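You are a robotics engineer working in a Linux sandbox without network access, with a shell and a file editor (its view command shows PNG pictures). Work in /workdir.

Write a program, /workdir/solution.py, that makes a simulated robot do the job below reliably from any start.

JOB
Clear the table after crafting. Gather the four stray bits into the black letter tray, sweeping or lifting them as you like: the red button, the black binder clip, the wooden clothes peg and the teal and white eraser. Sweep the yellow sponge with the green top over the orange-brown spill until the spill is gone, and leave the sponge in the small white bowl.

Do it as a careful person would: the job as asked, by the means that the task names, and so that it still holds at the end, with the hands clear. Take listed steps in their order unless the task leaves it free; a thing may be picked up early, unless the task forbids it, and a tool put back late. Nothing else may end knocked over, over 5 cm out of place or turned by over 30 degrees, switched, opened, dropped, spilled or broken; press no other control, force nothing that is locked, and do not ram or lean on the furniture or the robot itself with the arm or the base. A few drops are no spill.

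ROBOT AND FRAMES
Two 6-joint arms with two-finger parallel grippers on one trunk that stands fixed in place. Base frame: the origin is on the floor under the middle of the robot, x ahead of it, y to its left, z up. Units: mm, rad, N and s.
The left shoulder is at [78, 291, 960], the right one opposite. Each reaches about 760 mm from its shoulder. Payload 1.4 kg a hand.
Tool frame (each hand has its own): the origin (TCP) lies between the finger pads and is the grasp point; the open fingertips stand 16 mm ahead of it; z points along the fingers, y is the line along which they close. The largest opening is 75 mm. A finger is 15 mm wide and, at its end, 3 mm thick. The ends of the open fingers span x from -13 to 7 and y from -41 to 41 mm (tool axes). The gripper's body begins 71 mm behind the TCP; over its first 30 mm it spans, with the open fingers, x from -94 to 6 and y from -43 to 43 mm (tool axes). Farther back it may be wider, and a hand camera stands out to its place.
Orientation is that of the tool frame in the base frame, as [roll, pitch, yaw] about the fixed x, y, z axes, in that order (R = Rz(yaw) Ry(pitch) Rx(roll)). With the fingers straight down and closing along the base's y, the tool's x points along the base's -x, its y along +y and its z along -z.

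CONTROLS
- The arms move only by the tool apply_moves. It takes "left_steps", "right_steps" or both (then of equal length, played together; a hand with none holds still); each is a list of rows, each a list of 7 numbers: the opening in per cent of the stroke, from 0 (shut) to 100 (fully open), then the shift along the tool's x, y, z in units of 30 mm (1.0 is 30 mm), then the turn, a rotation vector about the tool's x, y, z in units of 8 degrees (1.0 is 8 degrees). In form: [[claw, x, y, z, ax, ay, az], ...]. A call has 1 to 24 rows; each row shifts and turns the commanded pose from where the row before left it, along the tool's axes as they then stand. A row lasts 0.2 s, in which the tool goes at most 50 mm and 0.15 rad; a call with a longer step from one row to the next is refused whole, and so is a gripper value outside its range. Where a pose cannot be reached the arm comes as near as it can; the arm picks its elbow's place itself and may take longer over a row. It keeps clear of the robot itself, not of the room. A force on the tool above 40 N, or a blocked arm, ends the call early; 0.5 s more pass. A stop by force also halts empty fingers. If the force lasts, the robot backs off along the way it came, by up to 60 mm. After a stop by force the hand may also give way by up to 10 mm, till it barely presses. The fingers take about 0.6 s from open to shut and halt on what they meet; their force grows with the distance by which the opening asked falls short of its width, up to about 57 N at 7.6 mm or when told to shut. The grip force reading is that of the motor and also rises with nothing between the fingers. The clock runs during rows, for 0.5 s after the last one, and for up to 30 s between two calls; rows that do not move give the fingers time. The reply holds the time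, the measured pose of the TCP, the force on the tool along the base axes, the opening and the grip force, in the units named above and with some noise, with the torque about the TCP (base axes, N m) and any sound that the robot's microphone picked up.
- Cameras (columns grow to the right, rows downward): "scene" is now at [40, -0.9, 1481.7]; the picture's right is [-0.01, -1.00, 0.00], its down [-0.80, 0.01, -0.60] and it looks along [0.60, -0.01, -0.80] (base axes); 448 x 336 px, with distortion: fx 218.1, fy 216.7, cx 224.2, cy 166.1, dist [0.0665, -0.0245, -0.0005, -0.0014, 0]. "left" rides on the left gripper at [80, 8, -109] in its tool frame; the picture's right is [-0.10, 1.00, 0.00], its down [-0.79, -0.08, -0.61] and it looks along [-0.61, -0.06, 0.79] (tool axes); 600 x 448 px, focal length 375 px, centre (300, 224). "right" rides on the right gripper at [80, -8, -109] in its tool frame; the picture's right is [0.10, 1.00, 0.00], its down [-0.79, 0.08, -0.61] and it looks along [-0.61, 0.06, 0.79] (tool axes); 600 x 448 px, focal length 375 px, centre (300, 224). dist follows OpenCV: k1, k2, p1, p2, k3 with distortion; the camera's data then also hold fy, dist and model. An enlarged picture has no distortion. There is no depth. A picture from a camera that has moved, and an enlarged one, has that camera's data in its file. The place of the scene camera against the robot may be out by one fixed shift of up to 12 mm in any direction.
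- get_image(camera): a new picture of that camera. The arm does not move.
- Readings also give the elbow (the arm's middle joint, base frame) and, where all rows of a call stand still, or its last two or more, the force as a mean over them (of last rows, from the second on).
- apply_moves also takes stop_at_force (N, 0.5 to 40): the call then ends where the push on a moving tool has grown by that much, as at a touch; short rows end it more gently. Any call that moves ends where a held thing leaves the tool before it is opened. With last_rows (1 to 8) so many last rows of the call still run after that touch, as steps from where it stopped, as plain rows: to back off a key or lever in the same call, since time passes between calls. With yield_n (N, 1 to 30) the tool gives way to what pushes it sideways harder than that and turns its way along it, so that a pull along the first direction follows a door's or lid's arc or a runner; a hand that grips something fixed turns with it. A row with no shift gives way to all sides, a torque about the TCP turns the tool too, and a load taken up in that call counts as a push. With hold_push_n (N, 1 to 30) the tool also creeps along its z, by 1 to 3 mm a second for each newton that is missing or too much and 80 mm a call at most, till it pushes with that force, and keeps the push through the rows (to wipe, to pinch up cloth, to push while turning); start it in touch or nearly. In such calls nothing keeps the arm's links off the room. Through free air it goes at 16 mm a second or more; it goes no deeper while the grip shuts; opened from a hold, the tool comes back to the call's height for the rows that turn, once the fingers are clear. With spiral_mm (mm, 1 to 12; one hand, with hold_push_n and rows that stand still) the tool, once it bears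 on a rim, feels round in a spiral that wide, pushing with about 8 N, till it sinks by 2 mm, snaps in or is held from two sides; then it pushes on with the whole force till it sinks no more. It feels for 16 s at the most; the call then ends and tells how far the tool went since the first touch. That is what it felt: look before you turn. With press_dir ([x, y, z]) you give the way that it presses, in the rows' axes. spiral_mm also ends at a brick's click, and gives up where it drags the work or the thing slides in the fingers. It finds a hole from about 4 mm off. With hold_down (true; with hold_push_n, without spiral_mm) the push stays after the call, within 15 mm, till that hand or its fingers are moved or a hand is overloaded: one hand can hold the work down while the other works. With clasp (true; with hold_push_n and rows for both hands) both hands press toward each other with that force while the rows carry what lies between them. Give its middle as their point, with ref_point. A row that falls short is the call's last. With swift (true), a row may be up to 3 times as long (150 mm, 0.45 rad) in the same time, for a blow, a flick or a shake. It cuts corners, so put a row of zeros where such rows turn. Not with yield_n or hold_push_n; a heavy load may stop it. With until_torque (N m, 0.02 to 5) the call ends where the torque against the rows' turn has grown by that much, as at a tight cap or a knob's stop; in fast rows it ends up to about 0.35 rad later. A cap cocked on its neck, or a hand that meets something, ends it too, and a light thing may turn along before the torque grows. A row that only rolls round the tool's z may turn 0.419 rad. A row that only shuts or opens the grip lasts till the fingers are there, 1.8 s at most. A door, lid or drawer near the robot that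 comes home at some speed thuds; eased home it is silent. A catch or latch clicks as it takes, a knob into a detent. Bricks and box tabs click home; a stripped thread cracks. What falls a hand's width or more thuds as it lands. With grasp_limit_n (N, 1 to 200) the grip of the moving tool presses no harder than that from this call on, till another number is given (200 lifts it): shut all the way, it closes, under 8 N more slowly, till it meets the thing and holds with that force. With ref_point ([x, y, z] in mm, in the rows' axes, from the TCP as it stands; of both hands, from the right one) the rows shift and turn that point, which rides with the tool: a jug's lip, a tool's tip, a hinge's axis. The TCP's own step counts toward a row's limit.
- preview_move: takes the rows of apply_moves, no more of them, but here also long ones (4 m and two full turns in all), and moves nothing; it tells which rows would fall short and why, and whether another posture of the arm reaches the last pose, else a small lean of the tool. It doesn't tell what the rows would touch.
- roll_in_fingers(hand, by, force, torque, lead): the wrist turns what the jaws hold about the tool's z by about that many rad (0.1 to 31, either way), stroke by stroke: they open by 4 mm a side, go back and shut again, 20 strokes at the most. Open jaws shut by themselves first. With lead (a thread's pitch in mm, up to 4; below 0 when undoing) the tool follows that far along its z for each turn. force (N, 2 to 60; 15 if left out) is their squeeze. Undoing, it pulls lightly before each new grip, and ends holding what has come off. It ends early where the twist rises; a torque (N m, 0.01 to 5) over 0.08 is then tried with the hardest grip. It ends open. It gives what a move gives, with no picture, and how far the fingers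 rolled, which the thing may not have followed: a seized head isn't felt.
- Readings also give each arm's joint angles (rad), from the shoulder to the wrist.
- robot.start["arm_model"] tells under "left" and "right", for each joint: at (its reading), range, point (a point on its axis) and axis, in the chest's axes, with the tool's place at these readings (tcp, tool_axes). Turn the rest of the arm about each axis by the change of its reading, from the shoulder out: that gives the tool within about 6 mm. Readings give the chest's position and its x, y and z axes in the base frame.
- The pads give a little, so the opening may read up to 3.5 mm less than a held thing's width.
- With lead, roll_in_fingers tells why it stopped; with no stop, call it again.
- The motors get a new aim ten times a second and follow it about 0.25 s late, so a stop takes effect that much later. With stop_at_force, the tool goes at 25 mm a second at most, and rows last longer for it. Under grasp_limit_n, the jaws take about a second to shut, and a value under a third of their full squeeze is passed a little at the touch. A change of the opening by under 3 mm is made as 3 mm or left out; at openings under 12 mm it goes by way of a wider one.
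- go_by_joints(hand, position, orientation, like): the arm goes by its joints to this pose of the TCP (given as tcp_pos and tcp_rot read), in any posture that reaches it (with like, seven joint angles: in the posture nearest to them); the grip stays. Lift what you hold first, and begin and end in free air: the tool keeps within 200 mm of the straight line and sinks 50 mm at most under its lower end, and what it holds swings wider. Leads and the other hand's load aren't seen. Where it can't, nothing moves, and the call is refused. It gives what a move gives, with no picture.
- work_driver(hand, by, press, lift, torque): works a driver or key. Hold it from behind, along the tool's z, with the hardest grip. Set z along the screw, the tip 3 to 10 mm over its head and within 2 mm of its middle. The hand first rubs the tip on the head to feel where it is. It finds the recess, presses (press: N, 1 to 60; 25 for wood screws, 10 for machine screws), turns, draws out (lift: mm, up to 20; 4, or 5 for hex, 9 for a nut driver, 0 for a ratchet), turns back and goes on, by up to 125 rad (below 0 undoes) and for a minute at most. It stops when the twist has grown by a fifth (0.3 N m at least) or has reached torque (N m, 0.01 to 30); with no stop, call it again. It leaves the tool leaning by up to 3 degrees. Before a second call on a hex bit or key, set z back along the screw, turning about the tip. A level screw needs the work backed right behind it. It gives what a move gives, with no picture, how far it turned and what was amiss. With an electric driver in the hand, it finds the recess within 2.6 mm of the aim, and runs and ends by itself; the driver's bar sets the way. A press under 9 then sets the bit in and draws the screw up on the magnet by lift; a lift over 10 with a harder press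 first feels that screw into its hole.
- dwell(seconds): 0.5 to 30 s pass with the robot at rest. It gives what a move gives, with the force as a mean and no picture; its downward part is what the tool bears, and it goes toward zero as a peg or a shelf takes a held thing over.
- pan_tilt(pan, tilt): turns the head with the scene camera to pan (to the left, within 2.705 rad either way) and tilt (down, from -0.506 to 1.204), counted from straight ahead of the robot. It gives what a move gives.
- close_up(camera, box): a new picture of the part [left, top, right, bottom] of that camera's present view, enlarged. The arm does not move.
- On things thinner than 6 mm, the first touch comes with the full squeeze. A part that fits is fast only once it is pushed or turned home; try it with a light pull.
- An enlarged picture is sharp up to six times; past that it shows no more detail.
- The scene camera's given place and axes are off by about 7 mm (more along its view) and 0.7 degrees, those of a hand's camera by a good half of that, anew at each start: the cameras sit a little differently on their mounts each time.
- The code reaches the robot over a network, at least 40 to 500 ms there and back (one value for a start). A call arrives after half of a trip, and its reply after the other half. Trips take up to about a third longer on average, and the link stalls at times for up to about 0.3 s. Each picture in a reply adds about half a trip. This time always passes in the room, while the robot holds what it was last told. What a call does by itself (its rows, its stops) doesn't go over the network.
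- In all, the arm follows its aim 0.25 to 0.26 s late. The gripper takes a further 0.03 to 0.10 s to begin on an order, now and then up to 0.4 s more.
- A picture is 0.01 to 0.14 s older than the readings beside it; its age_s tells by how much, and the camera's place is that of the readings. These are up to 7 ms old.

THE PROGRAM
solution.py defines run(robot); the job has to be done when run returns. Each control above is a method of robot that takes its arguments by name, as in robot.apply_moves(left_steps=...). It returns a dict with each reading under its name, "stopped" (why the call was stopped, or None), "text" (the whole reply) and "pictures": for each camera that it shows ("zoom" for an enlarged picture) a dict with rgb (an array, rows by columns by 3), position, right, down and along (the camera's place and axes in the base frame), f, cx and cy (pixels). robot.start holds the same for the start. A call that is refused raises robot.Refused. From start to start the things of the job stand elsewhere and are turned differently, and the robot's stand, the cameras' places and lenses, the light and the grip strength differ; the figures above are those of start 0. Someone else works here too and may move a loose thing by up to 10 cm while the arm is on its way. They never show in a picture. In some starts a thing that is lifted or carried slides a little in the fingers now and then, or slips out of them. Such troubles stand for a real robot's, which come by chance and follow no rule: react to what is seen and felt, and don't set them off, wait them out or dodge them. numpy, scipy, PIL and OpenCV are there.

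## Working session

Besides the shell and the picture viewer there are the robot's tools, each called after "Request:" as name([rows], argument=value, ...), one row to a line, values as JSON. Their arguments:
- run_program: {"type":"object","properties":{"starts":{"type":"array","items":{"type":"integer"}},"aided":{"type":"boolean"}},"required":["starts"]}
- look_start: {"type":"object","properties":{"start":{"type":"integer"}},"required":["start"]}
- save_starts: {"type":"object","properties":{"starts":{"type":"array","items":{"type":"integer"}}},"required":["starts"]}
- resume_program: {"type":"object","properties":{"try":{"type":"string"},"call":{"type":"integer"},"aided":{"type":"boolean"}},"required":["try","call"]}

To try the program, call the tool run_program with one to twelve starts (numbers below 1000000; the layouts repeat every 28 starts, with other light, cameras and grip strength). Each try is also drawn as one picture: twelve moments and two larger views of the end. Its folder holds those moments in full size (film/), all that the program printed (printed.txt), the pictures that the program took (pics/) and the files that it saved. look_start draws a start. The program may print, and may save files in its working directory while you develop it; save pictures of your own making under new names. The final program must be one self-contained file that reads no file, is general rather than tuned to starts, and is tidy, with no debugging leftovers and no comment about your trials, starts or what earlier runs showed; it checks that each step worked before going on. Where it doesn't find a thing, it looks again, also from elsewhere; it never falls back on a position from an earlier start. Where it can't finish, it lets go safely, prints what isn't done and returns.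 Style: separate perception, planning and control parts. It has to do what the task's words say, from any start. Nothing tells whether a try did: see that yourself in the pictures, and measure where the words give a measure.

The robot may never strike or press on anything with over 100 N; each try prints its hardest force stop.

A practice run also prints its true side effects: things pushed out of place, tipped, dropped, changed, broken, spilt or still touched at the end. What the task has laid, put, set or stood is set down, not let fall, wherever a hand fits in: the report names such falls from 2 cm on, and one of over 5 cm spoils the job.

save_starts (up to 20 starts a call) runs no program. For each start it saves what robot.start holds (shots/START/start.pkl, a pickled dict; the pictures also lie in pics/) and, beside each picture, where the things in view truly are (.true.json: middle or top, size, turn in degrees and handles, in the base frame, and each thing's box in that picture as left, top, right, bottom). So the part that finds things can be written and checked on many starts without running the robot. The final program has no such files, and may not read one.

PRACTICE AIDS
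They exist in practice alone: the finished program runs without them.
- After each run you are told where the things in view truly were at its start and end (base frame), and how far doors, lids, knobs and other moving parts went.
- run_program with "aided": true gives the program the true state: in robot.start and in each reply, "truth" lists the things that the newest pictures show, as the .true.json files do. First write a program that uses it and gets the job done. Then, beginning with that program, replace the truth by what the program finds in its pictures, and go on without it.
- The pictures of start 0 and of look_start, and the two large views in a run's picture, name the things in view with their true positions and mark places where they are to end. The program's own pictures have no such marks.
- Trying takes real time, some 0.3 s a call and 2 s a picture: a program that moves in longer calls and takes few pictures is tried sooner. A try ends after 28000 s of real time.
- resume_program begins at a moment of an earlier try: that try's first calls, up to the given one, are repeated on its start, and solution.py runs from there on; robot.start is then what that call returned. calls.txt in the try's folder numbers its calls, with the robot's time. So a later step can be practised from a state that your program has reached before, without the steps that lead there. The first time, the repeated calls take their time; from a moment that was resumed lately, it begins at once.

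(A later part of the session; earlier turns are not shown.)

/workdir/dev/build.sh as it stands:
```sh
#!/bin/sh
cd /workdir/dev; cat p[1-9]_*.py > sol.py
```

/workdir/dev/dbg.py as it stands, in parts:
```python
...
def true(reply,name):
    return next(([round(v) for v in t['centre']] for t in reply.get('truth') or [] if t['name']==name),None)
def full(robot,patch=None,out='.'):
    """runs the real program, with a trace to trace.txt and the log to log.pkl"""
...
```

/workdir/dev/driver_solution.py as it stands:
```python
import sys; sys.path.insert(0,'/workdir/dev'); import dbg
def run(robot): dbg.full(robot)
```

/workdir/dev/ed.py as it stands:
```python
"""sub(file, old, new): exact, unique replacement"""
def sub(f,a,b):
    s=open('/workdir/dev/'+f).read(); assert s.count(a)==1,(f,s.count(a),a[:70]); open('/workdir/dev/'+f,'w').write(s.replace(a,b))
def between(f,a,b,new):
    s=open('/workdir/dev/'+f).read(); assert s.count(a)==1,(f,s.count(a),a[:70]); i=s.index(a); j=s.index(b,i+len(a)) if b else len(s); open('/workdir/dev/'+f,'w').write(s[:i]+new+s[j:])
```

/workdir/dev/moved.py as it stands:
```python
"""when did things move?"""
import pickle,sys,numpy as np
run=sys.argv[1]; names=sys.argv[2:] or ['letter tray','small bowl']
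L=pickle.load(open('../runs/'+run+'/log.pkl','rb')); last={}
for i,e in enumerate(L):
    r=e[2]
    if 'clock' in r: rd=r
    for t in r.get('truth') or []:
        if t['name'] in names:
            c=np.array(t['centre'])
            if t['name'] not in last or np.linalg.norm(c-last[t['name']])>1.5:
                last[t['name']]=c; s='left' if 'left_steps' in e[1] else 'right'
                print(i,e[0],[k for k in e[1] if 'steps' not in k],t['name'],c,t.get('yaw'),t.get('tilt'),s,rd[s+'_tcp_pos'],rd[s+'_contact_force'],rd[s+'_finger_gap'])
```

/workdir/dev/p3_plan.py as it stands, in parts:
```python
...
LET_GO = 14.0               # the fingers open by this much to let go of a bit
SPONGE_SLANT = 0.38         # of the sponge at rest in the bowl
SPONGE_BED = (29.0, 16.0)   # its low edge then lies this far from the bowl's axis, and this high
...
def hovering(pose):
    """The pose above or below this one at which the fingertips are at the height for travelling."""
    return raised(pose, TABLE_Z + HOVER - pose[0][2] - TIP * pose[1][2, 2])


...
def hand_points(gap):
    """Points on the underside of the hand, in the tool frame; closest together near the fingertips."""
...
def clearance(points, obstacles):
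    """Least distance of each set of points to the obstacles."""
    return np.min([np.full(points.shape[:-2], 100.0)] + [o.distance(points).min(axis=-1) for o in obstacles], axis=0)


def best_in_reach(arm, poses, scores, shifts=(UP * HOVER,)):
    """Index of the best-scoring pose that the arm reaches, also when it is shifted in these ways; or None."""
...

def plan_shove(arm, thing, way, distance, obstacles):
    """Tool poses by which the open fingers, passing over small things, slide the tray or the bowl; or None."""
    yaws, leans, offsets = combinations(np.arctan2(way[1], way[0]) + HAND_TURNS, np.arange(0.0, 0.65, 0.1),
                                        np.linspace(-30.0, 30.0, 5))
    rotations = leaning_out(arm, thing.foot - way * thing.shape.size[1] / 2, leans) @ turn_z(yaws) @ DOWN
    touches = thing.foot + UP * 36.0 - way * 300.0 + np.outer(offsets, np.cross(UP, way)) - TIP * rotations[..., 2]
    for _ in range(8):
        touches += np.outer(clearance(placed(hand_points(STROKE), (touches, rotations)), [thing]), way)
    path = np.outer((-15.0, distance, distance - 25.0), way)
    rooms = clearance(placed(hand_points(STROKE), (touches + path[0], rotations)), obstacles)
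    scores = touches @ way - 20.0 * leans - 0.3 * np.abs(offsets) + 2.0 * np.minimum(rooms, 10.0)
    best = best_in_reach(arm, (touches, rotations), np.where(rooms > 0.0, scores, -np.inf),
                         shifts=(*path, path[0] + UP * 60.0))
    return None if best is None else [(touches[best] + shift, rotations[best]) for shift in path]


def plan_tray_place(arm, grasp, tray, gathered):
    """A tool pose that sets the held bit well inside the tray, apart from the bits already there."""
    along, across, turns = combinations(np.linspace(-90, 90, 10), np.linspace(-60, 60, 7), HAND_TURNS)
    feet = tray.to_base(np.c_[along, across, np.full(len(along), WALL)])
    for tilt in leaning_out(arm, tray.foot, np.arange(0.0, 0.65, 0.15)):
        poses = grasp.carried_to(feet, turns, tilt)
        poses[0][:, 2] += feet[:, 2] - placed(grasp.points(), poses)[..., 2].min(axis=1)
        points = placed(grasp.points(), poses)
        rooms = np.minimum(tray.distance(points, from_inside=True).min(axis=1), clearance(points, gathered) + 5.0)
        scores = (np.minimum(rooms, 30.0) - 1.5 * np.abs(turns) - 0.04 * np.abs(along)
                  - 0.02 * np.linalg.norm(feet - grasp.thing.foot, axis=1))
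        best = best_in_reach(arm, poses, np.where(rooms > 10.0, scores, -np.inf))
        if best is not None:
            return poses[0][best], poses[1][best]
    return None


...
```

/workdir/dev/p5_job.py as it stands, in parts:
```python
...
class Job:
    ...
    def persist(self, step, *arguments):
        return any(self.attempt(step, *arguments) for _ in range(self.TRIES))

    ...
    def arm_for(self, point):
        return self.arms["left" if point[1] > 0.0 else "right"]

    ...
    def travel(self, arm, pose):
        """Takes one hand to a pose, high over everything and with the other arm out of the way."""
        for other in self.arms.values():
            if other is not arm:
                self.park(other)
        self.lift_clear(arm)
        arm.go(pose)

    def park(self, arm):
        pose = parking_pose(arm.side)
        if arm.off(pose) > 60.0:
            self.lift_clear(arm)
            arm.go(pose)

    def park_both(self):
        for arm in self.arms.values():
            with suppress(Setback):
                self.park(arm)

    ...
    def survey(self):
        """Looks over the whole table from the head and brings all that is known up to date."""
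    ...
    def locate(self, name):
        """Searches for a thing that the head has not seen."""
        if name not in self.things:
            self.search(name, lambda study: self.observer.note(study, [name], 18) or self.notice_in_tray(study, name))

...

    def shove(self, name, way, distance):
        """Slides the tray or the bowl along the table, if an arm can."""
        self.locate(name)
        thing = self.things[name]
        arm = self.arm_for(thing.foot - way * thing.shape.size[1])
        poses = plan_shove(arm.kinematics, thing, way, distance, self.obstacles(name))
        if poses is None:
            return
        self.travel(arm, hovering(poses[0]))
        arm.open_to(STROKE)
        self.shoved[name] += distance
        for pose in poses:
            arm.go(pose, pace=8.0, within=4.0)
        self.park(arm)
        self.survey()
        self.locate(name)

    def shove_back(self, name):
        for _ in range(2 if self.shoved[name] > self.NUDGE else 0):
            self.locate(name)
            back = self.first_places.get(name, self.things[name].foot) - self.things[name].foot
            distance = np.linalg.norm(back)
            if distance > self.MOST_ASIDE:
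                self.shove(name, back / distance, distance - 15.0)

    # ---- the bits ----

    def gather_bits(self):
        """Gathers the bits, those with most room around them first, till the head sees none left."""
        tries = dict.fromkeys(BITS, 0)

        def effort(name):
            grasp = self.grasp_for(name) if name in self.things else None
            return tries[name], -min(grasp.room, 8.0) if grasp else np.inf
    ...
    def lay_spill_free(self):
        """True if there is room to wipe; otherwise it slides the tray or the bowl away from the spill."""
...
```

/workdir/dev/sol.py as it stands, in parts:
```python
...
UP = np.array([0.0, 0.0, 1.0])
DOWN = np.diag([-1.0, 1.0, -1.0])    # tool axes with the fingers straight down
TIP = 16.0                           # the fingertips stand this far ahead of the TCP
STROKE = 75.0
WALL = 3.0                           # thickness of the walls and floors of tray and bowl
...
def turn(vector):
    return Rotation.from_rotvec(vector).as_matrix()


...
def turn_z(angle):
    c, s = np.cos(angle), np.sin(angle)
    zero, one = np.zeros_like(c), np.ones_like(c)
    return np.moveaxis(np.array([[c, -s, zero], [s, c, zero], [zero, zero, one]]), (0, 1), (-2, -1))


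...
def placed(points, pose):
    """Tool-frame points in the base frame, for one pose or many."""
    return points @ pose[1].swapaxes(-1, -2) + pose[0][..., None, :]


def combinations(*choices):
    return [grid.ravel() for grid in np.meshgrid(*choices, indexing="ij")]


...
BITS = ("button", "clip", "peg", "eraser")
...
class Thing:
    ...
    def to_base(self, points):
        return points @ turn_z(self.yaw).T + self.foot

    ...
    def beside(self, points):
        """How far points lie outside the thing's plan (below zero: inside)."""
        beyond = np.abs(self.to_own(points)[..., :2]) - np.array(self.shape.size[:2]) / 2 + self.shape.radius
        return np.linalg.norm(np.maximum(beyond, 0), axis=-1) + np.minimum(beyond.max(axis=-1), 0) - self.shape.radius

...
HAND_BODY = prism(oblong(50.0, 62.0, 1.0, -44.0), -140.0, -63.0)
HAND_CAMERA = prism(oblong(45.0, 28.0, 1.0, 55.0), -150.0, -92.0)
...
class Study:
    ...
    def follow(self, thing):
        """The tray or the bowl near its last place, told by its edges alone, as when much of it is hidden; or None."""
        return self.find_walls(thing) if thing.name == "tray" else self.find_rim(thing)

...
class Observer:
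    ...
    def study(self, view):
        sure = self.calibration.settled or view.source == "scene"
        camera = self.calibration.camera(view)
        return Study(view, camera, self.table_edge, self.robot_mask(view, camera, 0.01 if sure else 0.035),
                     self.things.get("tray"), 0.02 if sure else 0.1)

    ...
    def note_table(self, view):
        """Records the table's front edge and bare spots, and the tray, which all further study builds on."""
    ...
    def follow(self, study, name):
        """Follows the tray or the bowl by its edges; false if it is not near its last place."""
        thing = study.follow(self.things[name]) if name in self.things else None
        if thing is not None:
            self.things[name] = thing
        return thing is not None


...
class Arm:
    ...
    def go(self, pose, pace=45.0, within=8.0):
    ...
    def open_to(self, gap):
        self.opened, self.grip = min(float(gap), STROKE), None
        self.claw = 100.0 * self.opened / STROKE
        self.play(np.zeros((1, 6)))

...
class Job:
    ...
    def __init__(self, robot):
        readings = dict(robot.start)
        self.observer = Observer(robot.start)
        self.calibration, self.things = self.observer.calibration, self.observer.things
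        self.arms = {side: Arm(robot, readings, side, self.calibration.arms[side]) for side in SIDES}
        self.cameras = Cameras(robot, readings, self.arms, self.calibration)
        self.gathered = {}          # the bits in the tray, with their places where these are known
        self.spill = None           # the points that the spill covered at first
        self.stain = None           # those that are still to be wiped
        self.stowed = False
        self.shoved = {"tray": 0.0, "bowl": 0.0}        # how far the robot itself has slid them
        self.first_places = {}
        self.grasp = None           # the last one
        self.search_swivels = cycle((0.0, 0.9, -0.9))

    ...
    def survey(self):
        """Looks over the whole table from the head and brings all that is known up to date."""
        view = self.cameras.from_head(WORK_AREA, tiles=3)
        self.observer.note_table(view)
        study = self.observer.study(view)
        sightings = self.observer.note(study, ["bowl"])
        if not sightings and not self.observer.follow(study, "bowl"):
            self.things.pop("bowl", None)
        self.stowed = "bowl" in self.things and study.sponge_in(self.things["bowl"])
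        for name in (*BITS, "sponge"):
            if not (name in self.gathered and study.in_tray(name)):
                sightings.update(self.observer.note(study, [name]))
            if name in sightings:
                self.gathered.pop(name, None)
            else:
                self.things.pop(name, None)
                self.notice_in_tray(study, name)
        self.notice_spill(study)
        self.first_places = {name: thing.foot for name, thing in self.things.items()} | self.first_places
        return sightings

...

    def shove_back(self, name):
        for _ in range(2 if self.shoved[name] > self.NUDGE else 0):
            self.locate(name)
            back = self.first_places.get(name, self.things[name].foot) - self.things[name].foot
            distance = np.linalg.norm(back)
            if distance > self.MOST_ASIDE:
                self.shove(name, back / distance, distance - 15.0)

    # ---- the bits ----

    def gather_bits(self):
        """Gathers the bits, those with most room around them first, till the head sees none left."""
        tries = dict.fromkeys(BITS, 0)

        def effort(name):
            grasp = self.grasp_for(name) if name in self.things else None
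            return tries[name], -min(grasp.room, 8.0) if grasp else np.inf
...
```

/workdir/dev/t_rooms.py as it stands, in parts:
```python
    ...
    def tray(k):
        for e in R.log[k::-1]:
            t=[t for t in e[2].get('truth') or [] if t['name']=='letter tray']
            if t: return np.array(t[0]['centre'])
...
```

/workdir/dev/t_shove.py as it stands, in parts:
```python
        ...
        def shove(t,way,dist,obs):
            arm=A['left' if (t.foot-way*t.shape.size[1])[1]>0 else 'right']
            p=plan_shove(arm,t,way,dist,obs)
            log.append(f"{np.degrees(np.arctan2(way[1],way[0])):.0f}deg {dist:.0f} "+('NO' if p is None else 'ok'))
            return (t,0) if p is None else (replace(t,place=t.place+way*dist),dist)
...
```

```bash
cd /workdir/dev; sed -n 1,/^class\ Thing/p p1_base.py; python3 - <<'E'
import json
for n in range(28):
    T=json.load(open(f'/workdir/shots/{n}/pics/000_scene.true.json'))['things']
    print(n,[(t['centre'][:2],t['yaw']) for t in T if t['name']=='letter tray'],end='; ')
E
```

```text
"""Clear the craft table: four stray bits into the letter tray, wipe the spill, sponge into the bowl.

Geometry    rotations, arm kinematics, and the shapes of the things and of the hand
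Perception  finds outlines by colour, fits the shapes to them, and calibrates arms and cameras
Planning    picks viewing poses, grasps, places in the tray and wiping strokes
Control     turns planned poses into guarded moves
Job         the steps of the task, each checked before the next begins

Units are mm, rad and N. Poses are (position, rotation matrix) in the calibrated base frame.
"""
from contextlib import suppress
from dataclasses import dataclass, replace
from functools import cached_property
from itertools import cycle, product

import cv2
import numpy as np
from scipy.ndimage import median_filter
from scipy.optimize import least_squares
from scipy.spatial.transform import Rotation

# ======================================================================================
# Geometry
# ======================================================================================

TABLE_Z = 760.0                      # the calibration takes up any difference to the real height
UP = np.array([0.0, 0.0, 1.0])
DOWN = np.diag([-1.0, 1.0, -1.0])    # tool axes with the fingers straight down
TIP = 16.0                           # the fingertips stand this far ahead of the TCP
STROKE = 75.0
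WALL = 3.0                           # thickness of the walls and floors of tray and bowl
TRAY_MOUTH, TRAY_LIP = 154.0, 10.0   # one end of the tray is cut out this wide, down to this height
SIDES = ("left", "right")


def turn(vector):
    return Rotation.from_rotvec(vector).as_matrix()


def turn_vector(matrix):
    return Rotation.from_matrix(matrix).as_rotvec()


def turn_z(angle):
    c, s = np.cos(angle), np.sin(angle)
    zero, one = np.zeros_like(c), np.ones_like(c)
    return np.moveaxis(np.array([[c, -s, zero], [s, c, zero], [zero, zero, one]]), (0, 1), (-2, -1))


def heading(angle):
    return np.stack([np.cos(angle), np.sin(angle), np.zeros_like(angle)], axis=-1)


def wrap(angle):
    return (angle + np.pi) % (2 * np.pi) - np.pi


def square_up(matrix):
    return Rotation.from_matrix(matrix).as_matrix()


def placed(points, pose):
    """Tool-frame points in the base frame, for one pose or many."""
    return points @ pose[1].swapaxes(-1, -2) + pose[0][..., None, :]


def combinations(*choices):
    return [grid.ravel() for grid in np.meshgrid(*choices, indexing="ij")]


def oblong(half_x, half_y, radius, middle=0.0):
    """Plan of a rectangle with rounded corners; a circle if the radius is as large as the halves."""
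    angles = (np.arange(24) + 0.5) * np.pi / 12
    rim = np.c_[np.cos(angles), np.sin(angles)]
    return np.sign(rim) * [half_x - radius, half_y - radius] + radius * rim + [middle, 0.0]


def mirrored(half_plan):
    half_plan = np.array(half_plan, float)
    return np.r_[half_plan, half_plan[::-1] * [1, -1]]


def prism(plan, bottom, top):
    return np.r_[np.c_[plan, np.full(len(plan), bottom)], np.c_[plan, np.full(len(plan), top)]]


@dataclass(frozen=True, eq=False)
class Shape:
    """A thing at rest, with x along its length and z up from the surface below it."""
    colour: str               # the colour class that its outline is made of
    coloured: np.ndarray      # corners of the part that has this colour
    size: tuple               # length, width and height of the whole thing
    marks: np.ndarray = None  # points on its other parts, which tell its ends apart
    hold: float = 0.0         # x of the best place for the fingers
    sleeve: bool = False      # the colour covers the top and the long sides, but not the ends

    @property
    def radius(self):
        """Of the corners in plan: things as wide as long are round."""
        return self.size[1] / 2 if self.size[0] == self.size[1] else 3.0

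    @property
    def body(self):
        return prism(oblong(self.size[0] / 2, self.size[1] / 2, self.radius), 0.0, self.size[2])

    def toppled(self, taper=0.0, hold=0.0):
        """The same thing fallen on its side; a wedge that widens by the angle `taper` lies on its flank."""
        length, width, height = self.size
        rotation = turn([0.0, taper, 0.0]) @ turn([np.pi / 2, 0.0, 0.0])
        shift = np.array([0.0, height / 2, 0.5 - (self.coloured @ rotation.T)[:, 2].min()])
        marks = None if self.marks is None else self.marks @ rotation.T + shift
        return Shape(self.colour, self.coloured @ rotation.T + shift, (length, height, width), marks, hold, self.sleeve)

    def corners_seen_from(self, eye):
        """Corners of the coloured outline for one or many eye points in the shape's own axes."""
        corners = np.broadcast_to(self.coloured, eye.shape[:-1] + self.coloured.shape).copy()
        if self.sleeve:
            facing = eye[..., None, 1] * np.sign(self.coloured[:, 1]) > self.size[1] / 2 + 0.08 * eye[..., 2:]
            corners[..., 2] = np.where(facing, corners[..., 2], self.coloured[:, 2].max())
        return corners


CLIP_WIRES = np.array([(x, side * (8.0 - 0.37 * x), 12.5 + level * (6.4 + 0.05 * x))
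                       for x in np.arange(0.0, -15.0, -2.0) for side in (-1, 1) for level in (-1, 1)])
ERASER_WHITE_END = np.array([(x, y, z) for x in (14.0, 20.0, 26.0) for y in (-5.0, 5.0) for z in (9.0, 12.0)])
CLIP = Shape("black", prism(mirrored([(20.0, 0.8), (3.5, 6.8)]), 0, 25), (40, 26, 25), CLIP_WIRES,
             hold=-12.0)        # by the ends of its handles, since its wedge shoots out of the fingers
PEG = Shape("wood", prism(mirrored([(36, 2.7), (30, 5.6), (-36, 9.0)]), 0, 10), (72, 17, 10), hold=4.0)
ERASER = Shape("teal", prism(oblong(19.2, 11.2, 0.5, -10.3), 0.5, 12.2), (62, 22, 12), ERASER_WHITE_END, sleeve=True)
SPONGE = Shape("sponge", prism(oblong(45, 30, 7), 1.5, 31), (90, 60, 32))
SHAPES = {      # the ways in which each thing can lie, the usual one first
    "button": (Shape("red", prism(oblong(10.8, 10.8, 10.8), 0.6, 3.4), (22, 22, 4)),),
    "clip": (CLIP, CLIP.toppled(0.35, hold=9.0)),
    "peg": (PEG, PEG.toppled(0.05)),
    "eraser": (ERASER, ERASER.toppled()),
    "sponge": (SPONGE, SPONGE.toppled()),
    "bowl": (Shape("white", prism(oblong(54.3, 54.3, 54.3), 44, 45.5), (110, 110, 46)),),
    "tray": (Shape("dark", prism(oblong(150, 110, 5), 0, 65), (300, 220, 65)),),
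}
BITS = ("button", "clip", "peg", "eraser")


@dataclass
class Thing:
0 [([490.0, 0.0], -90.0)]; 1 [([477.0, -76.0], -90.0)]; 2 [([491.0, 25.0], 95.0)]; 3 [([490.0, 0.0], -90.0)]; 4 [([520.0, 30.0], -92.0)]; 5 [([518.0, -18.0], -76.0)]; 6 [([501.0, -12.0], -85.0)]; 7 [([520.0, 71.0], 89.0)]; 8 [([440.0, 0.0], -90.0)]; 9 [([503.0, 60.0], 96.0)]; 10 [([490.0, 0.0], -90.0)]; 11 [([452.0, -17.0], 92.0)]; 12 [([490.0, 50.0], -90.0)]; 13 [([542.0, 3.0], 102.0)]; 14 [([440.0, 0.0], -90.0)]; 15 [([466.0, 23.0], 97.0)]; 16 [([455.0, 2.0], -100.0)]; 17 [([516.0, 38.0], 84.0)]; 18 [([440.0, 50.0], -90.0)]; 19 [([484.0, 1.0], 97.0)]; 20 [([490.0, 0.0], -90.0)]; 21 [([478.0, -46.0], 85.0)]; 22 [([490.0, 30.0], -86.0)]; 23 [([502.0, 61.0], 80.0)]; 24 [([490.0, -50.0], -90.0)]; 25 [([495.0, 10.0], 77.0)]; 26 [([440.0, -50.0], -90.0)]; 27 [([501.0, -34.0], -86.0)]; 
```

```bash
cd /workdir/dev; cat > e.py <<'E'
from ed import *
sub('p3_plan.py','def plan_tray_place(','''def plan_pull(arm, tray, shift, obstacles):
    """A tool pose at which the fingers straddle a side wall of the tray, so as to pull it by this shift; or None."""
    along, sides, flips, pitches = combinations(np.linspace(-90, 90, 7), (-0.5, 0.5), (0.0, np.pi),
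                                                np.linspace(-0.6, 0.6, 13))
    rotations = turn_z(tray.yaw + flips) @ DOWN @ turn(np.outer(pitches, (0, 1, 0)))
    tips = tray.to_base(np.c_[along, sides * (tray.shape.size[1] - WALL), np.full(len(along), 42.0)])
    poses = tips - TIP * rotations[..., 2], rotations
    rooms = np.minimum(clearance(placed(hand_points(STRADDLE), poses), obstacles),
                       clearance(placed(np.r_[HAND_BODY, HAND_CAMERA], poses), [tray]))
    scores = np.where(rooms > 8.0, -10.0 * np.abs(pitches) - 0.02 * np.abs(along), -np.inf)
    best = best_in_reach(arm, poses, scores, shifts=(shift, UP * 55.0, shift + UP * 55.0))
    return None if best is None else (poses[0][best], rotations[best])


def plan_tray_place(''')
sub('p3_plan.py','''SPONGE_SLANT =''','''STRADDLE = 36.0             # their opening on either side of the tray's wall
SPONGE_SLANT =''')
between('p5_job.py','    def shove(self, name, way, distance):','    def shove_back','''    def shove(self, name, way, distance):
        """Slides the tray or the bowl along the table, if an arm can: by a push, or else the tray by a pull."""
        self.locate(name)
        thing, obstacles = self.things[name], self.obstacles(name)
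        arm = self.arm_for(thing.foot - way * thing.shape.size[1])
        if poses := plan_push(arm.kinematics, thing, way, distance, obstacles):
            self.push(arm, poses)
        elif name == "tray" and (pose := plan_pull(arm.kinematics, thing, way * distance, obstacles)):
            self.pull(arm, pose, way * distance)
        else:
            return
        self.shoved[name] += distance
        self.park(arm)
        self.survey()
        self.locate(name)

    def push(self, arm, poses):
        self.travel(arm, hovering(poses[0]))
        arm.open_to(STROKE)
        for pose in poses:
            arm.go(pose, pace=8.0, within=4.0)

    def pull(self, arm, pose, shift):
        self.travel(arm, hovering(pose))
        arm.open_to(STRADDLE)
        arm.go(pose, pace=12.0, within=4.0)
        try:
            arm.open_to(0.0)
            arm.go((arm.pose[0] + shift + UP * 2.0, pose[1]), pace=6.0)
        finally:
            arm.open_to(STRADDLE)

''')
sub('p3_plan.py','def plan_shove(','def plan_push(')
E
python3 e.py && sh build.sh; cat > x_pull.py <<'E'
"""the robot itself plays the colleague: pulls the tray back and onto the spill, then does the sponge's part"""
from dbg import *
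def pull_test(robot,shift):
    def do(self):
        self.park_both()
        for arm in self.arms.values(): self.persist(self.calibrate,arm)
        self.calibration.settled=True; self.survey()
        t=self.things['tray']; sol.print('before',t.place,'gap',t.beside(self.spill).min())
        arm=self.arms['left']; s=np.r_[shift,0.0]
        pose=plan_pull(arm.kinematics,t,s,self.obstacles('tray')); sol.print('pull',pose[0],pose[1][:,2]*10)
        self.pull(arm,pose,s); self.park(arm); self.survey()
        t=self.things['tray']; sol.print('moved',t.place,'gap',t.beside(self.spill).min())
        self.lay_spill_free()
        t=self.things['tray']; sol.print('freed',t.place,'gap',t.beside(self.spill).min(),self.shoved)
        for n in self.shoved: self.persist(self.shove_back,n)
        sol.print('end',self.things['tray'].place,self.shoved)
        self.gathered=dict.fromkeys(BITS); self.stain=[]; self.stowed=True
    Job.do=do
    full(robot)
E
cat > ../solution.py <<'E'
import sys; sys.path.insert(0,'/workdir/dev'); import x_pull
def run(robot): x_pull.pull_test(robot,(60.0,-45.0))
E
sed -i 's/p=plan_shove(arm,t,way,dist,obs)/p=plan_push(arm,t,way,dist,obs) or (plan_pull(arm,t,way*dist,obs) if t.name=="tray" else None)/' t_shove.py; python3 t_shove.py
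```

```text
13 bowl [-35.  74.] ['16deg 28 ok', '-85deg 67 NO'] end 82 gap to others 4
17 bowl [ 3. 64.] ['-8deg 36 ok', '-124deg 56 NO'] end 71 gap to others 34
17 bowl [-60.  71.] ['-13deg 98 ok', '-126deg 46 NO'] end 61 gap to others 44
17 bowl [-68.  -7.] ['-71deg 48 ok', '45deg 59 ok'] end 15 gap to others -10
17 bowl [-69. -21.] ['-74deg 35 ok', '43deg 66 ok'] end 15 gap to others -14
21 bowl [-72.  16.] ['-83deg 44 ok', '22deg 57 ok'] end 15 gap to others -9
21 bowl [-87.  27.] ['-92deg 55 ok', '18deg 79 ok'] end 15 gap to others -19
22 bowl [-34.  77.] ['8deg 54 ok', '-103deg 71 NO'] end 86 gap to others 14
24 bowl [-75.  56.] ['15deg 95 ok', '-102deg 68 NO'] end 83 gap to others -11
{'tray': (np.int64(79), 79), 'bowl': (np.int64(24), 29)}
```

Request:
run_program(starts=[280,282,285,306], aided=true)

```text
start 280: the program ran to its end; ended at 206 s after 115 calls; force stops 0; side effects: none; picture: runs/047_start280/film.png
truly, at the start (base frame, mm): button middle [384.0, 273.0, 762.0], turned -130.0 degrees; letter tray middle [490.0, 0.0, 792.0], turned -90.0 degrees; binder clip middle [481.0, 316.0, 772.0], turned -79.0 degrees; clothes peg middle [576.0, 182.0, 765.0], turned 148.0 degrees; eraser middle [448.0, 246.0, 766.0], turned 110.0 degrees; sponge middle [433.0, -357.0, 776.0]; small bowl middle [569.0, -405.0, 783.0], turned 102.0 degrees; binder clip jaw middle [493.0, 312.0, 772.0], turned to -0.0 degrees (shut 0.0, open 40.0); clothes peg jaw middle [568.0, 177.0, 765.0], turned to -0.0 degrees (shut 0.0, open 22.0)
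truly, at the end (base frame, mm): button middle [384.0, 273.0, 762.0], turned -130.0 degrees; letter tray middle [523.0, -15.0, 792.0], turned -91.0 degrees; binder clip middle [481.0, 316.0, 772.0], turned -79.0 degrees; clothes peg middle [576.0, 182.0, 765.0], turned 148.0 degrees; eraser middle [448.0, 246.0, 766.0], turned 110.0 degrees; sponge middle [433.0, -357.0, 776.0]; small bowl middle [569.0, -405.0, 783.0], turned 102.0 degrees; binder clip jaw middle [493.0, 312.0, 772.0], turned to -0.0 degrees (shut 0.0, open 40.0)
truly, parts that move: binder clip jaw turns from 0 (shut) to 40 (open) degrees: -0 at the start, -0 to -0 on the way, -0 at the end; clothes peg jaw turns from 0 (shut) to 22 (open) degrees: -0 at the start, -0 to -0 on the way, -0 at the end; glue gun switch slides from 0 (shut) to 8 (open) mm: 0 at the start, 0 to 0 on the way, 0 at the end; loaded glue stick slides from 0 (shut) to 50 (open) mm: 0 at the start, 0 to 0 on the way, 0 at the end; glue gun trigger slides from 0 (shut) to 12 (open) mm: -0 at the start, -0 to -0 on the way, -0 at the end
[73] before [485.5  -1.7  -0. ] gap 67.7304380999127
[73] pull [395.9 107.1 818. ] [  0.   0. -10.]
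[86] moved [542.7 -51.1  -0. ] gap 18.96282032938845
[100] freed [543.6 -24.6   0. ] gap 44.65061496910877 {'tray': np.float64(31.03717967061155), 'bowl': 0.0}
[113] end [516.6 -17.1   6.3] {'tray': np.float64(67.70766321474841), 'bowl': 0.0}

start 282: the program ran to its end; ended at 151 s after 85 calls; force stops 0; side effects: tray was pushed out of place; picture: runs/047_start282/film.png
truly, at the start (base frame, mm): button middle [446.0, 178.0, 762.0], turned -61.0 degrees; letter tray middle [491.0, 25.0, 792.0], turned 95.0 degrees; binder clip middle [475.0, 221.0, 772.0], turned 15.0 degrees; clothes peg middle [543.0, 272.0, 765.0], turned 108.0 degrees; eraser middle [397.0, 385.0, 766.0], turned -10.0 degrees; sponge middle [417.0, -404.0, 776.0]; small bowl middle [565.0, -339.0, 783.0], turned 63.0 degrees; binder clip jaw middle [478.0, 233.0, 772.0], turned to -0.0 degrees (shut 0.0, open 40.0); clothes peg jaw middle [534.0, 274.0, 765.0], turned to -0.0 degrees (shut 0.0, open 22.0)
truly, at the end (base frame, mm): letter tray middle [552.0, -26.0, 792.0], turned 94.0 degrees; binder clip middle [475.0, 221.0, 772.0], turned 15.0 degrees; clothes peg middle [543.0, 272.0, 765.0], turned 108.0 degrees; eraser middle [397.0, 385.0, 766.0], turned -10.0 degrees; sponge middle [417.0, -404.0, 776.0]; small bowl middle [565.0, -339.0, 783.0], turned 63.0 degrees
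truly, parts that move: binder clip jaw turns from 0 (shut) to 40 (open) degrees: -0 at the start, -0 to -0 on the way, -0 at the end; clothes peg jaw turns from 0 (shut) to 22 (open) degrees: -0 at the start, -0 to -0 on the way, -0 at the end; glue gun switch slides from 0 (shut) to 8 (open) mm: 0 at the start, 0 to 0 on the way, 0 at the end; loaded glue stick slides from 0 (shut) to 50 (open) mm: 0 at the start, 0 to 0 on the way, 0 at the end; glue gun trigger slides from 0 (shut) to 12 (open) mm: -0 at the start, -0 to -0 on the way, -0 at the end
[72] before [485.7  18.2   3.2] gap 98.4726682952354
[72] pull [387.3 119.1 818. ] [  0.   0. -10.]
[84] moved [549.8 -33.4   3.2] gap 44.0496034528725
[84] freed [549.8 -33.4   3.2] gap 44.0496034528725 {'tray': 0.0, 'bowl': 0.0}
[84] end [549.8 -33.4   3.2] {'tray': 0.0, 'bowl': 0.0}

start 285: the program ran to its end; ended at 206 s after 116 calls; force stops 0; side effects: none; picture: runs/047_start285/film.png
truly, at the start (base frame, mm): button middle [424.0, 151.0, 762.0], turned -175.0 degrees; letter tray middle [518.0, -18.0, 792.0], turned -76.0 degrees; binder clip middle [535.0, 156.0, 772.0], turned 112.0 degrees; clothes peg middle [463.0, 202.0, 765.0], turned 159.0 degrees; eraser middle [483.0, 332.0, 766.0], turned -7.0 degrees; sponge middle [401.0, -465.0, 776.0]; small bowl middle [584.0, -386.0, 783.0], turned -172.0 degrees; clothes peg jaw middle [455.0, 196.0, 765.0], turned to -0.0 degrees (shut 0.0, open 22.0); binder clip jaw middle [523.0, 158.0, 772.0], turned to -0.0 degrees (shut 0.0, open 40.0)
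truly, at the end (base frame, mm): letter tray middle [540.0, -20.0, 792.0], turned -79.0 degrees; clothes peg middle [463.0, 202.0, 765.0], turned 159.0 degrees; eraser middle [483.0, 332.0, 766.0], turned -7.0 degrees; sponge middle [401.0, -465.0, 776.0]; small bowl middle [584.0, -386.0, 783.0], turned -172.0 degrees
truly, parts that move: clothes peg jaw turns from 0 (shut) to 22 (open) degrees: -0 at the start, -0 to -0 on the way, -0 at the end; binder clip jaw turns from 0 (shut) to 40 (open) degrees: -0 at the start, -0 to -0 on the way, -0 at the end; glue gun switch slides from 0 (shut) to 8 (open) mm: 0 at the start, 0 to 0 on the way, 0 at the end; loaded glue stick slides from 0 (shut) to 50 (open) mm: 0 at the start, 0 to 0 on the way, 0 at the end; glue gun trigger slides from 0 (shut) to 12 (open) mm: -0 at the start, -0 to -0 on the way, -0 at the end
[72] before [515.  -21.4   6.5] gap 63.247190623386786
[72] pull [400.1  62.  817.9] [  1.    0.2 -10. ]
[84] moved [575.3 -73.5   6.5] gap 6.2288656602555275
[99] freed [565.8 -33.6   6.5] gap 45.92768801107643 {'tray': np.float64(43.77113433974447), 'bowl': 0.0}
[114] end [536.4 -24.2   0.2] {'tray': np.float64(84.8806506152734), 'bowl': 0.0}

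start 306: the program ran to its end; ended at 249 s after 110 calls; force stops 0; side effects: none; picture: runs/047_start306/film.png
truly, at the start (base frame, mm): button middle [446.0, 181.0, 762.0], turned 163.0 degrees; letter tray middle [440.0, -50.0, 792.0], turned -90.0 degrees; binder clip middle [432.0, 86.0, 772.0], turned 176.0 degrees; clothes peg middle [501.0, 292.0, 765.0], turned -36.0 degrees; eraser middle [309.0, 291.0, 766.0], turned 97.0 degrees; sponge middle [326.0, -458.0, 776.0]; small bowl middle [518.0, -472.0, 783.0], turned -117.0 degrees; binder clip jaw middle [425.0, 76.0, 772.0], turned to -0.0 degrees (shut 0.0, open 40.0); clothes peg jaw middle [509.0, 297.0, 765.0], turned to -0.0 degrees (shut 0.0, open 22.0)
truly, at the end (base frame, mm): button middle [446.0, 181.0, 762.0], turned 163.0 degrees; letter tray middle [470.0, -36.0, 792.0], turned -91.0 degrees; binder clip middle [429.0, 89.0, 772.0], turned -170.0 degrees; clothes peg middle [501.0, 292.0, 765.0], turned -36.0 degrees; eraser middle [309.0, 291.0, 766.0], turned 97.0 degrees; sponge middle [326.0, -458.0, 776.0]; small bowl middle [518.0, -472.0, 783.0], turned -117.0 degrees
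truly, parts that move: binder clip jaw turns from 0 (shut) to 40 (open) degrees: -0 at the start, -0 to -0 on the way, -0 at the end; clothes peg jaw turns from 0 (shut) to 22 (open) degrees: -0 at the start, -0 to -0 on the way, -0 at the end; glue gun switch slides from 0 (shut) to 8 (open) mm: 0 at the start, 0 to 0 on the way, 0 at the end; loaded glue stick slides from 0 (shut) to 50 (open) mm: 0 at the start, 0 to 0 on the way, 0 at the end; glue gun trigger slides from 0 (shut) to 12 (open) mm: -0 at the start, -0 to -0 on the way, -0 at the end
[68] before [446.3 -51.8   6.3] gap 49.67283480118934
[68] pull [356.3  56.7 818. ] [  0.   0. -10.]
[82] moved [ 505.1 -104.6   -0. ] gap -2.1923505942640134
[96] freed [504.9 -51.4   6.3] gap 50.05535147929356 {'tray': np.float64(52.19235059426401), 'bowl': 0.0}
[108] end [476.  -37.4  -0. ] {'tray': np.float64(88.95420634007513), 'bowl': 0.0}
```

```bash
cd /workdir/dev; cat > e.py <<'E'
from ed import *
f='p5_job.py'
sub(f,'''        self.first_places = {}
''','''        self.first_view = None      # of the whole table
''')
sub(f,'''        self.first_places = {name: thing.foot for name, thing in self.things.items()} | self.first_places
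''','')
sub(f,'''        self.observer.note_table(view)
''','''        self.first_view = self.first_view or view
        self.observer.note_table(view)
''')
between(f,'    def shove_back(self, name):','    # ---- the bits ----','''    def shove_back(self, name):
        """Returns the tray or the bowl to where the head first saw it, if the robot has slid it a good way."""
        for _ in range(2 if self.shoved[name] > self.NUDGE else 0):
            self.locate(name)
            thing = self.things[name]
            back = (self.observer.study(self.first_view).follow(thing) or thing).foot - thing.foot
            distance = np.linalg.norm(back)
            if distance > self.MOST_ASIDE:
                self.shove(name, back / distance, distance - 5.0)

''')
E
python3 e.py && sh build.sh; sed -n '/def shove(/,/# ---- the bits/p' sol.py; cat > ../solution.py <<'E'
import sys; sys.path.insert(0,'/workdir/dev'); import x_pull
def run(robot): x_pull.pull_test(robot,(55.0,-65.0))
E
python3 moved.py 047_start280; python3 moved.py 047_start306 "letter tray" "binder clip"
```

```text
    def shove(self, name, way, distance):
        """Slides the tray or the bowl along the table, if an arm can: by a push, or else the tray by a pull."""
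        self.locate(name)
        thing, obstacles = self.things[name], self.obstacles(name)
        arm = self.arm_for(thing.foot - way * thing.shape.size[1])
        if poses := plan_push(arm.kinematics, thing, way, distance, obstacles):
            self.push(arm, poses)
        elif name == "tray" and (pose := plan_pull(arm.kinematics, thing, way * distance, obstacles)):
            self.pull(arm, pose, way * distance)
        else:
            return
        self.shoved[name] += distance
        self.park(arm)
        self.survey()
        self.locate(name)

    def push(self, arm, poses):
        self.travel(arm, hovering(poses[0]))
        arm.open_to(STROKE)
        for pose in poses:
            arm.go(pose, pace=8.0, within=4.0)

    def pull(self, arm, pose, shift):
        self.travel(arm, hovering(pose))
        arm.open_to(STRADDLE)
        arm.go(pose, pace=12.0, within=4.0)
        try:
            arm.open_to(0.0)
            arm.go((arm.pose[0] + shift + UP * 2.0, pose[1]), pace=6.0)
        finally:
            arm.open_to(STRADDLE)

    def shove_back(self, name):
        """Returns the tray or the bowl to where the head first saw it, if the robot has slid it a good way."""
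        for _ in range(2 if self.shoved[name] > self.NUDGE else 0):
            self.locate(name)
            thing = self.things[name]
            back = (self.observer.study(self.first_view).follow(thing) or thing).foot - thing.foot
            distance = np.linalg.norm(back)
            if distance > self.MOST_ASIDE:
                self.shove(name, back / distance, distance - 5.0)

    # ---- the bits ----
0 start [] letter tray [490.   0. 792.] -90.0 0 right [254.6, -101.4, 1015.8] [-0.9, -0.6, -0.6] 75.0
0 start [] small bowl [ 569. -405.  783.] 102.0 0 right [254.6, -101.4, 1015.8] [-0.9, -0.6, -0.6] 75.0
78 apply_moves [] letter tray [491.  -3. 793.] -90.0 0 left [396.6, 97.4, 818.6] [0.7, -0.1, 1.1] 2.9
79 apply_moves [] letter tray [551. -48. 794.] -90.0 1 left [456.7, 50.5, 821.9] [-5.6, 4.3, 0.0] 2.7
80 apply_moves [] letter tray [552. -49. 792.] -90.0 0 left [457.9, 50.2, 822.5] [0.7, -0.7, 0.5] 35.8
92 apply_moves [] letter tray [550. -26. 792.] -90.0 0 right [550.6, -142.9, 812.2] [-13.2, -4.3, 0.8] 75.0
93 apply_moves [] letter tray [551. -23. 792.] -89.0 0 right [552.0, -139.9, 813.3] [-7.4, -2.7, -0.4] 75.0
106 apply_moves [] letter tray [523. -15. 792.] -91.0 0 right [430.5, -121.3, 817.9] [7.9, 1.4, 2.1] 2.7
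0 start [] letter tray [440. -50. 792.] -90.0 0 right [293.5, -157.1, 1016.5] [0.6, -0.7, 0.1] 74.9
0 start [] binder clip [432.  86. 772.] 176.0 0 right [293.5, -157.1, 1016.5] [0.6, -0.7, 0.1] 74.9
73 apply_moves [] letter tray [441. -54. 793.] -90.0 0 left [352.3, 52.8, 815.1] [-0.3, 1.5, 2.4] 2.7
74 apply_moves [] letter tray [ 499. -104.  795.] -91.0 1 left [410.4, 3.6, 820.0] [-7.2, 5.7, 1.3] 2.7
75 apply_moves [] letter tray [ 499. -103.  792.] -91.0 0 left [412.5, 9.0, 818.7] [-1.9, 0.9, 2.1] 35.9
87 apply_moves [] letter tray [499. -56. 792.] -90.0 0 right [493.6, -168.9, 811.5] [-3.3, -2.8, 1.0] 74.9
88 apply_moves [] letter tray [499. -51. 792.] -90.0 0 right [493.7, -163.6, 813.1] [-5.8, -3.2, 0.0] 74.9
100 apply_moves [] letter tray [498. -44. 793.] -90.0 0 right [494.8, -149.6, 819.5] [1.5, -0.1, 0.9] 2.7
101 apply_moves [] letter tray [470. -37. 792.] -91.0 0 right [462.9, -141.1, 819.5] [6.1, 1.1, 2.2] 2.7
101 apply_moves [] binder clip [429.  89. 772.] -171.0 0 right [462.9, -141.1, 819.5] [6.1, 1.1, 2.2] 2.7
```

Request:
run_program(starts=[283,287,293,300], aided=true)

```text
start 283: the program ran to its end; ended at 262 s after 115 calls; force stops 0; side effects: none; picture: runs/048_start283/film.png
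truly, at the start (base frame, mm): button middle [488.0, 140.0, 762.0], turned 65.0 degrees; letter tray middle [490.0, 0.0, 792.0], turned -90.0 degrees; binder clip middle [356.0, 204.0, 772.0], turned -46.0 degrees; clothes peg middle [583.0, 138.0, 765.0], turned -160.0 degrees; eraser middle [447.0, 297.0, 766.0], turned 166.0 degrees; sponge middle [454.0, -443.0, 776.0]; small bowl middle [574.0, -391.0, 783.0], turned -165.0 degrees; binder clip jaw middle [368.0, 207.0, 772.0], turned to -0.0 degrees (shut 0.0, open 40.0)
truly, at the end (base frame, mm): button middle [488.0, 140.0, 762.0], turned 65.0 degrees; letter tray middle [502.0, 4.0, 792.0], turned -90.0 degrees; clothes peg middle [583.0, 138.0, 765.0], turned -160.0 degrees; eraser middle [447.0, 297.0, 766.0], turned 166.0 degrees; sponge middle [454.0, -443.0, 776.0]; small bowl middle [574.0, -391.0, 783.0], turned -165.0 degrees
truly, parts that move: binder clip jaw turns from 0 (shut) to 40 (open) degrees: -0 at the start, -0 to -0 on the way, -0 at the end; clothes peg jaw turns from 0 (shut) to 22 (open) degrees: -0 at the start, -0 to -0 on the way, -0 at the end; glue gun switch slides from 0 (shut) to 8 (open) mm: 0 at the start, 0 to 0 on the way, 0 at the end; loaded glue stick slides from 0 (shut) to 50 (open) mm: 0 at the start, 0 to 0 on the way, 0 at the end; glue gun trigger slides from 0 (shut) to 12 (open) mm: -0 at the start, -0 to -0 on the way, -0 at the end
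[73] before [478.7 -50.3   0. ] gap 3.8981023409370863
[73] pull [385.6  58.2 817.7] [ 2.   0.  -9.8]
[86] moved [ 540.  -116.1    6.3] gap -58.75001772351662
[100] freed [535.5  -7.5   6.3] gap 43.96477073311729 {'tray': np.float64(108.75001772351662), 'bowl': 0.0}
[113] end [497.7   6.2   0. ] {'tray': np.float64(156.11890161462128), 'bowl': 0.0}

start 287: the program ran to its end; ended at 226 s after 113 calls; force stops 0; side effects: none; picture: runs/048_start287/film.png
truly, at the start (base frame, mm): button middle [451.0, 211.0, 762.0], turned 39.0 degrees; letter tray middle [520.0, 71.0, 792.0], turned 89.0 degrees; clothes peg middle [513.0, 353.0, 765.0], turned -106.0 degrees; eraser middle [433.0, 257.0, 766.0], turned 131.0 degrees; sponge middle [451.0, -369.0, 776.0]; small bowl middle [608.0, -346.0, 783.0], turned 151.0 degrees; clothes peg jaw middle [520.0, 346.0, 765.0], turned to -0.0 degrees (shut 0.0, open 22.0)
truly, at the end (base frame, mm): letter tray middle [538.0, 69.0, 792.0], turned 85.0 degrees; binder clip middle [570.0, 256.0, 772.0], turned 10.0 degrees; clothes peg middle [513.0, 353.0, 765.0], turned -106.0 degrees; eraser middle [433.0, 257.0, 766.0], turned 131.0 degrees; sponge middle [451.0, -369.0, 776.0]; small bowl middle [608.0, -346.0, 783.0], turned 151.0 degrees; clothes peg jaw middle [520.0, 346.0, 765.0], turned to -0.0 degrees (shut 0.0, open 22.0)
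truly, parts that move: clothes peg jaw turns from 0 (shut) to 22 (open) degrees: -0 at the start, -0 to -0 on the way, -0 at the end; binder clip jaw turns from 0 (shut) to 40 (open) degrees: -0 at the start, -0 to -0 on the way, -0 at the end; glue gun switch slides from 0 (shut) to 8 (open) mm: 0 at the start, 0 to 0 on the way, 0 at the end; loaded glue stick slides from 0 (shut) to 50 (open) mm: 0 at the start, 0 to 0 on the way, 0 at the end; glue gun trigger slides from 0 (shut) to 12 (open) mm: -0 at the start, -0 to -0 on the way, -0 at the end
[69] before [531.4  67.7   3.1] gap 77.76310149796348
[69] pull [441.1 177.3 817.9] [  1.  -0. -10.]
[81] moved [583.2   1.    3.1] gap 12.867295860841637
[95] freed [585.   35.9   3.1] gap 48.98560919809563 {'tray': np.float64(37.13270413915836), 'bowl': 0.0}
[111] end [547.2  66.    3.1] {'tray': np.float64(94.64870209168248), 'bowl': 0.0}

start 293: the program ran to its end; ended at 180 s after 98 calls; force stops 0; side effects: none; picture: runs/048_start293/film.png
truly, at the start (base frame, mm): button middle [536.0, 201.0, 762.0], turned 133.0 degrees; letter tray middle [542.0, 3.0, 792.0], turned 102.0 degrees; binder clip middle [476.0, 233.0, 772.0], turned -140.0 degrees; clothes peg middle [606.0, 333.0, 765.0], turned -15.0 degrees; eraser middle [460.0, 304.0, 766.0], turned -131.0 degrees; sponge middle [532.0, -455.0, 776.0]; small bowl middle [649.0, -230.0, 783.0], turned -94.0 degrees; binder clip jaw middle [478.0, 221.0, 772.0], turned to -0.0 degrees (shut 0.0, open 40.0)
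truly, at the end (base frame, mm): letter tray middle [523.0, 7.0, 792.0], turned 104.0 degrees; clothes peg middle [606.0, 333.0, 765.0], turned -15.0 degrees; eraser middle [460.0, 304.0, 766.0], turned -131.0 degrees; sponge middle [532.0, -455.0, 776.0]; small bowl middle [652.0, -236.0, 783.0], turned -96.0 degrees
truly, parts that move: binder clip jaw turns from 0 (shut) to 40 (open) degrees: -0 at the start, -0 to -0 on the way, -0 at the end; clothes peg jaw turns from 0 (shut) to 22 (open) degrees: -0 at the start, -0 to -0 on the way, -0 at the end; glue gun switch slides from 0 (shut) to 8 (open) mm: 0 at the start, 0 to 0 on the way, 0 at the end; glue gun trigger slides from 0 (shut) to 12 (open) mm: -0 at the start, -0 to -0 on the way, -0 at the end; loaded glue stick slides from 0 (shut) to 50 (open) mm: 0 at the start, 0 to 0 on the way, 0 at the end
[68] before [540.2   1.3   3.4] gap 47.61389910062002
[68] pull [424.3  86.8 817.3] [ 2.9  0.6 -9.6]
[82] moved [548.9 -95.7   3.4] gap -52.33534647705329
[97] freed [521.2   5.7   3.4] gap 55.05423302134824 {'tray': np.float64(102.33534647705329), 'bowl': 0.0}
[97] end [521.2   5.7   3.4] {'tray': np.float64(102.33534647705329), 'bowl': 0.0}

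start 300: the program ran to its end; ended at 223 s after 120 calls; force stops 0; side effects: none; picture: runs/048_start300/film.png
truly, at the start (base frame, mm): button middle [443.0, 306.0, 762.0], turned 60.0 degrees; letter tray middle [490.0, 0.0, 792.0], turned -90.0 degrees; binder clip middle [548.0, 267.0, 772.0], turned 86.0 degrees; clothes peg middle [489.0, 284.0, 765.0], turned 75.0 degrees; eraser middle [454.0, 149.0, 766.0], turned -24.0 degrees; sponge middle [425.0, -417.0, 776.0]; small bowl middle [561.0, -375.0, 783.0], turned 169.0 degrees; clothes peg jaw middle [482.0, 290.0, 765.0], turned to -0.0 degrees (shut 0.0, open 22.0); binder clip jaw middle [538.0, 274.0, 772.0], turned to -0.0 degrees (shut 0.0, open 40.0)
truly, at the end (base frame, mm): button middle [443.0, 306.0, 762.0], turned 60.0 degrees; letter tray middle [507.0, -7.0, 792.0], turned -90.0 degrees; clothes peg middle [489.0, 284.0, 765.0], turned 75.0 degrees; eraser middle [454.0, 149.0, 766.0], turned -24.0 degrees; sponge middle [425.0, -417.0, 776.0]; small bowl middle [561.0, -375.0, 783.0], turned 169.0 degrees; clothes peg jaw middle [482.0, 290.0, 765.0], turned to -0.0 degrees (shut 0.0, open 22.0)
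truly, parts that move: clothes peg jaw turns from 0 (shut) to 22 (open) degrees: -0 at the start, -0 to -0 on the way, -0 at the end; binder clip jaw turns from 0 (shut) to 40 (open) degrees: -0 at the start, -0 to -0 on the way, -0 at the end; glue gun switch slides from 0 (shut) to 8 (open) mm: 0 at the start, 0 to 0 on the way, 0 at the end; loaded glue stick slides from 0 (shut) to 50 (open) mm: 0 at the start, 0 to 0 on the way, 0 at the end; glue gun trigger slides from 0 (shut) to 12 (open) mm: -0 at the start, -0 to -0 on the way, -0 at the end
[74] before [482.2   9.8   6.3] gap 47.23824697325716
[74] pull [391.3 117.6 818. ] [  0.   0. -10.]
[88] moved [534.  -53.8   6.3] gap -16.13177970947706
[107] freed [536.   10.7   6.3] gap 48.893234480096396 {'tray': np.float64(66.13177970947706), 'bowl': 0.0}
[119] end [497.4   3.9   6.3] {'tray': np.float64(115.13177970947706), 'bowl': 0.0}
```

```bash
cd /workdir; cp dev/driver_solution.py solution.py
```

```text
(no output)
```

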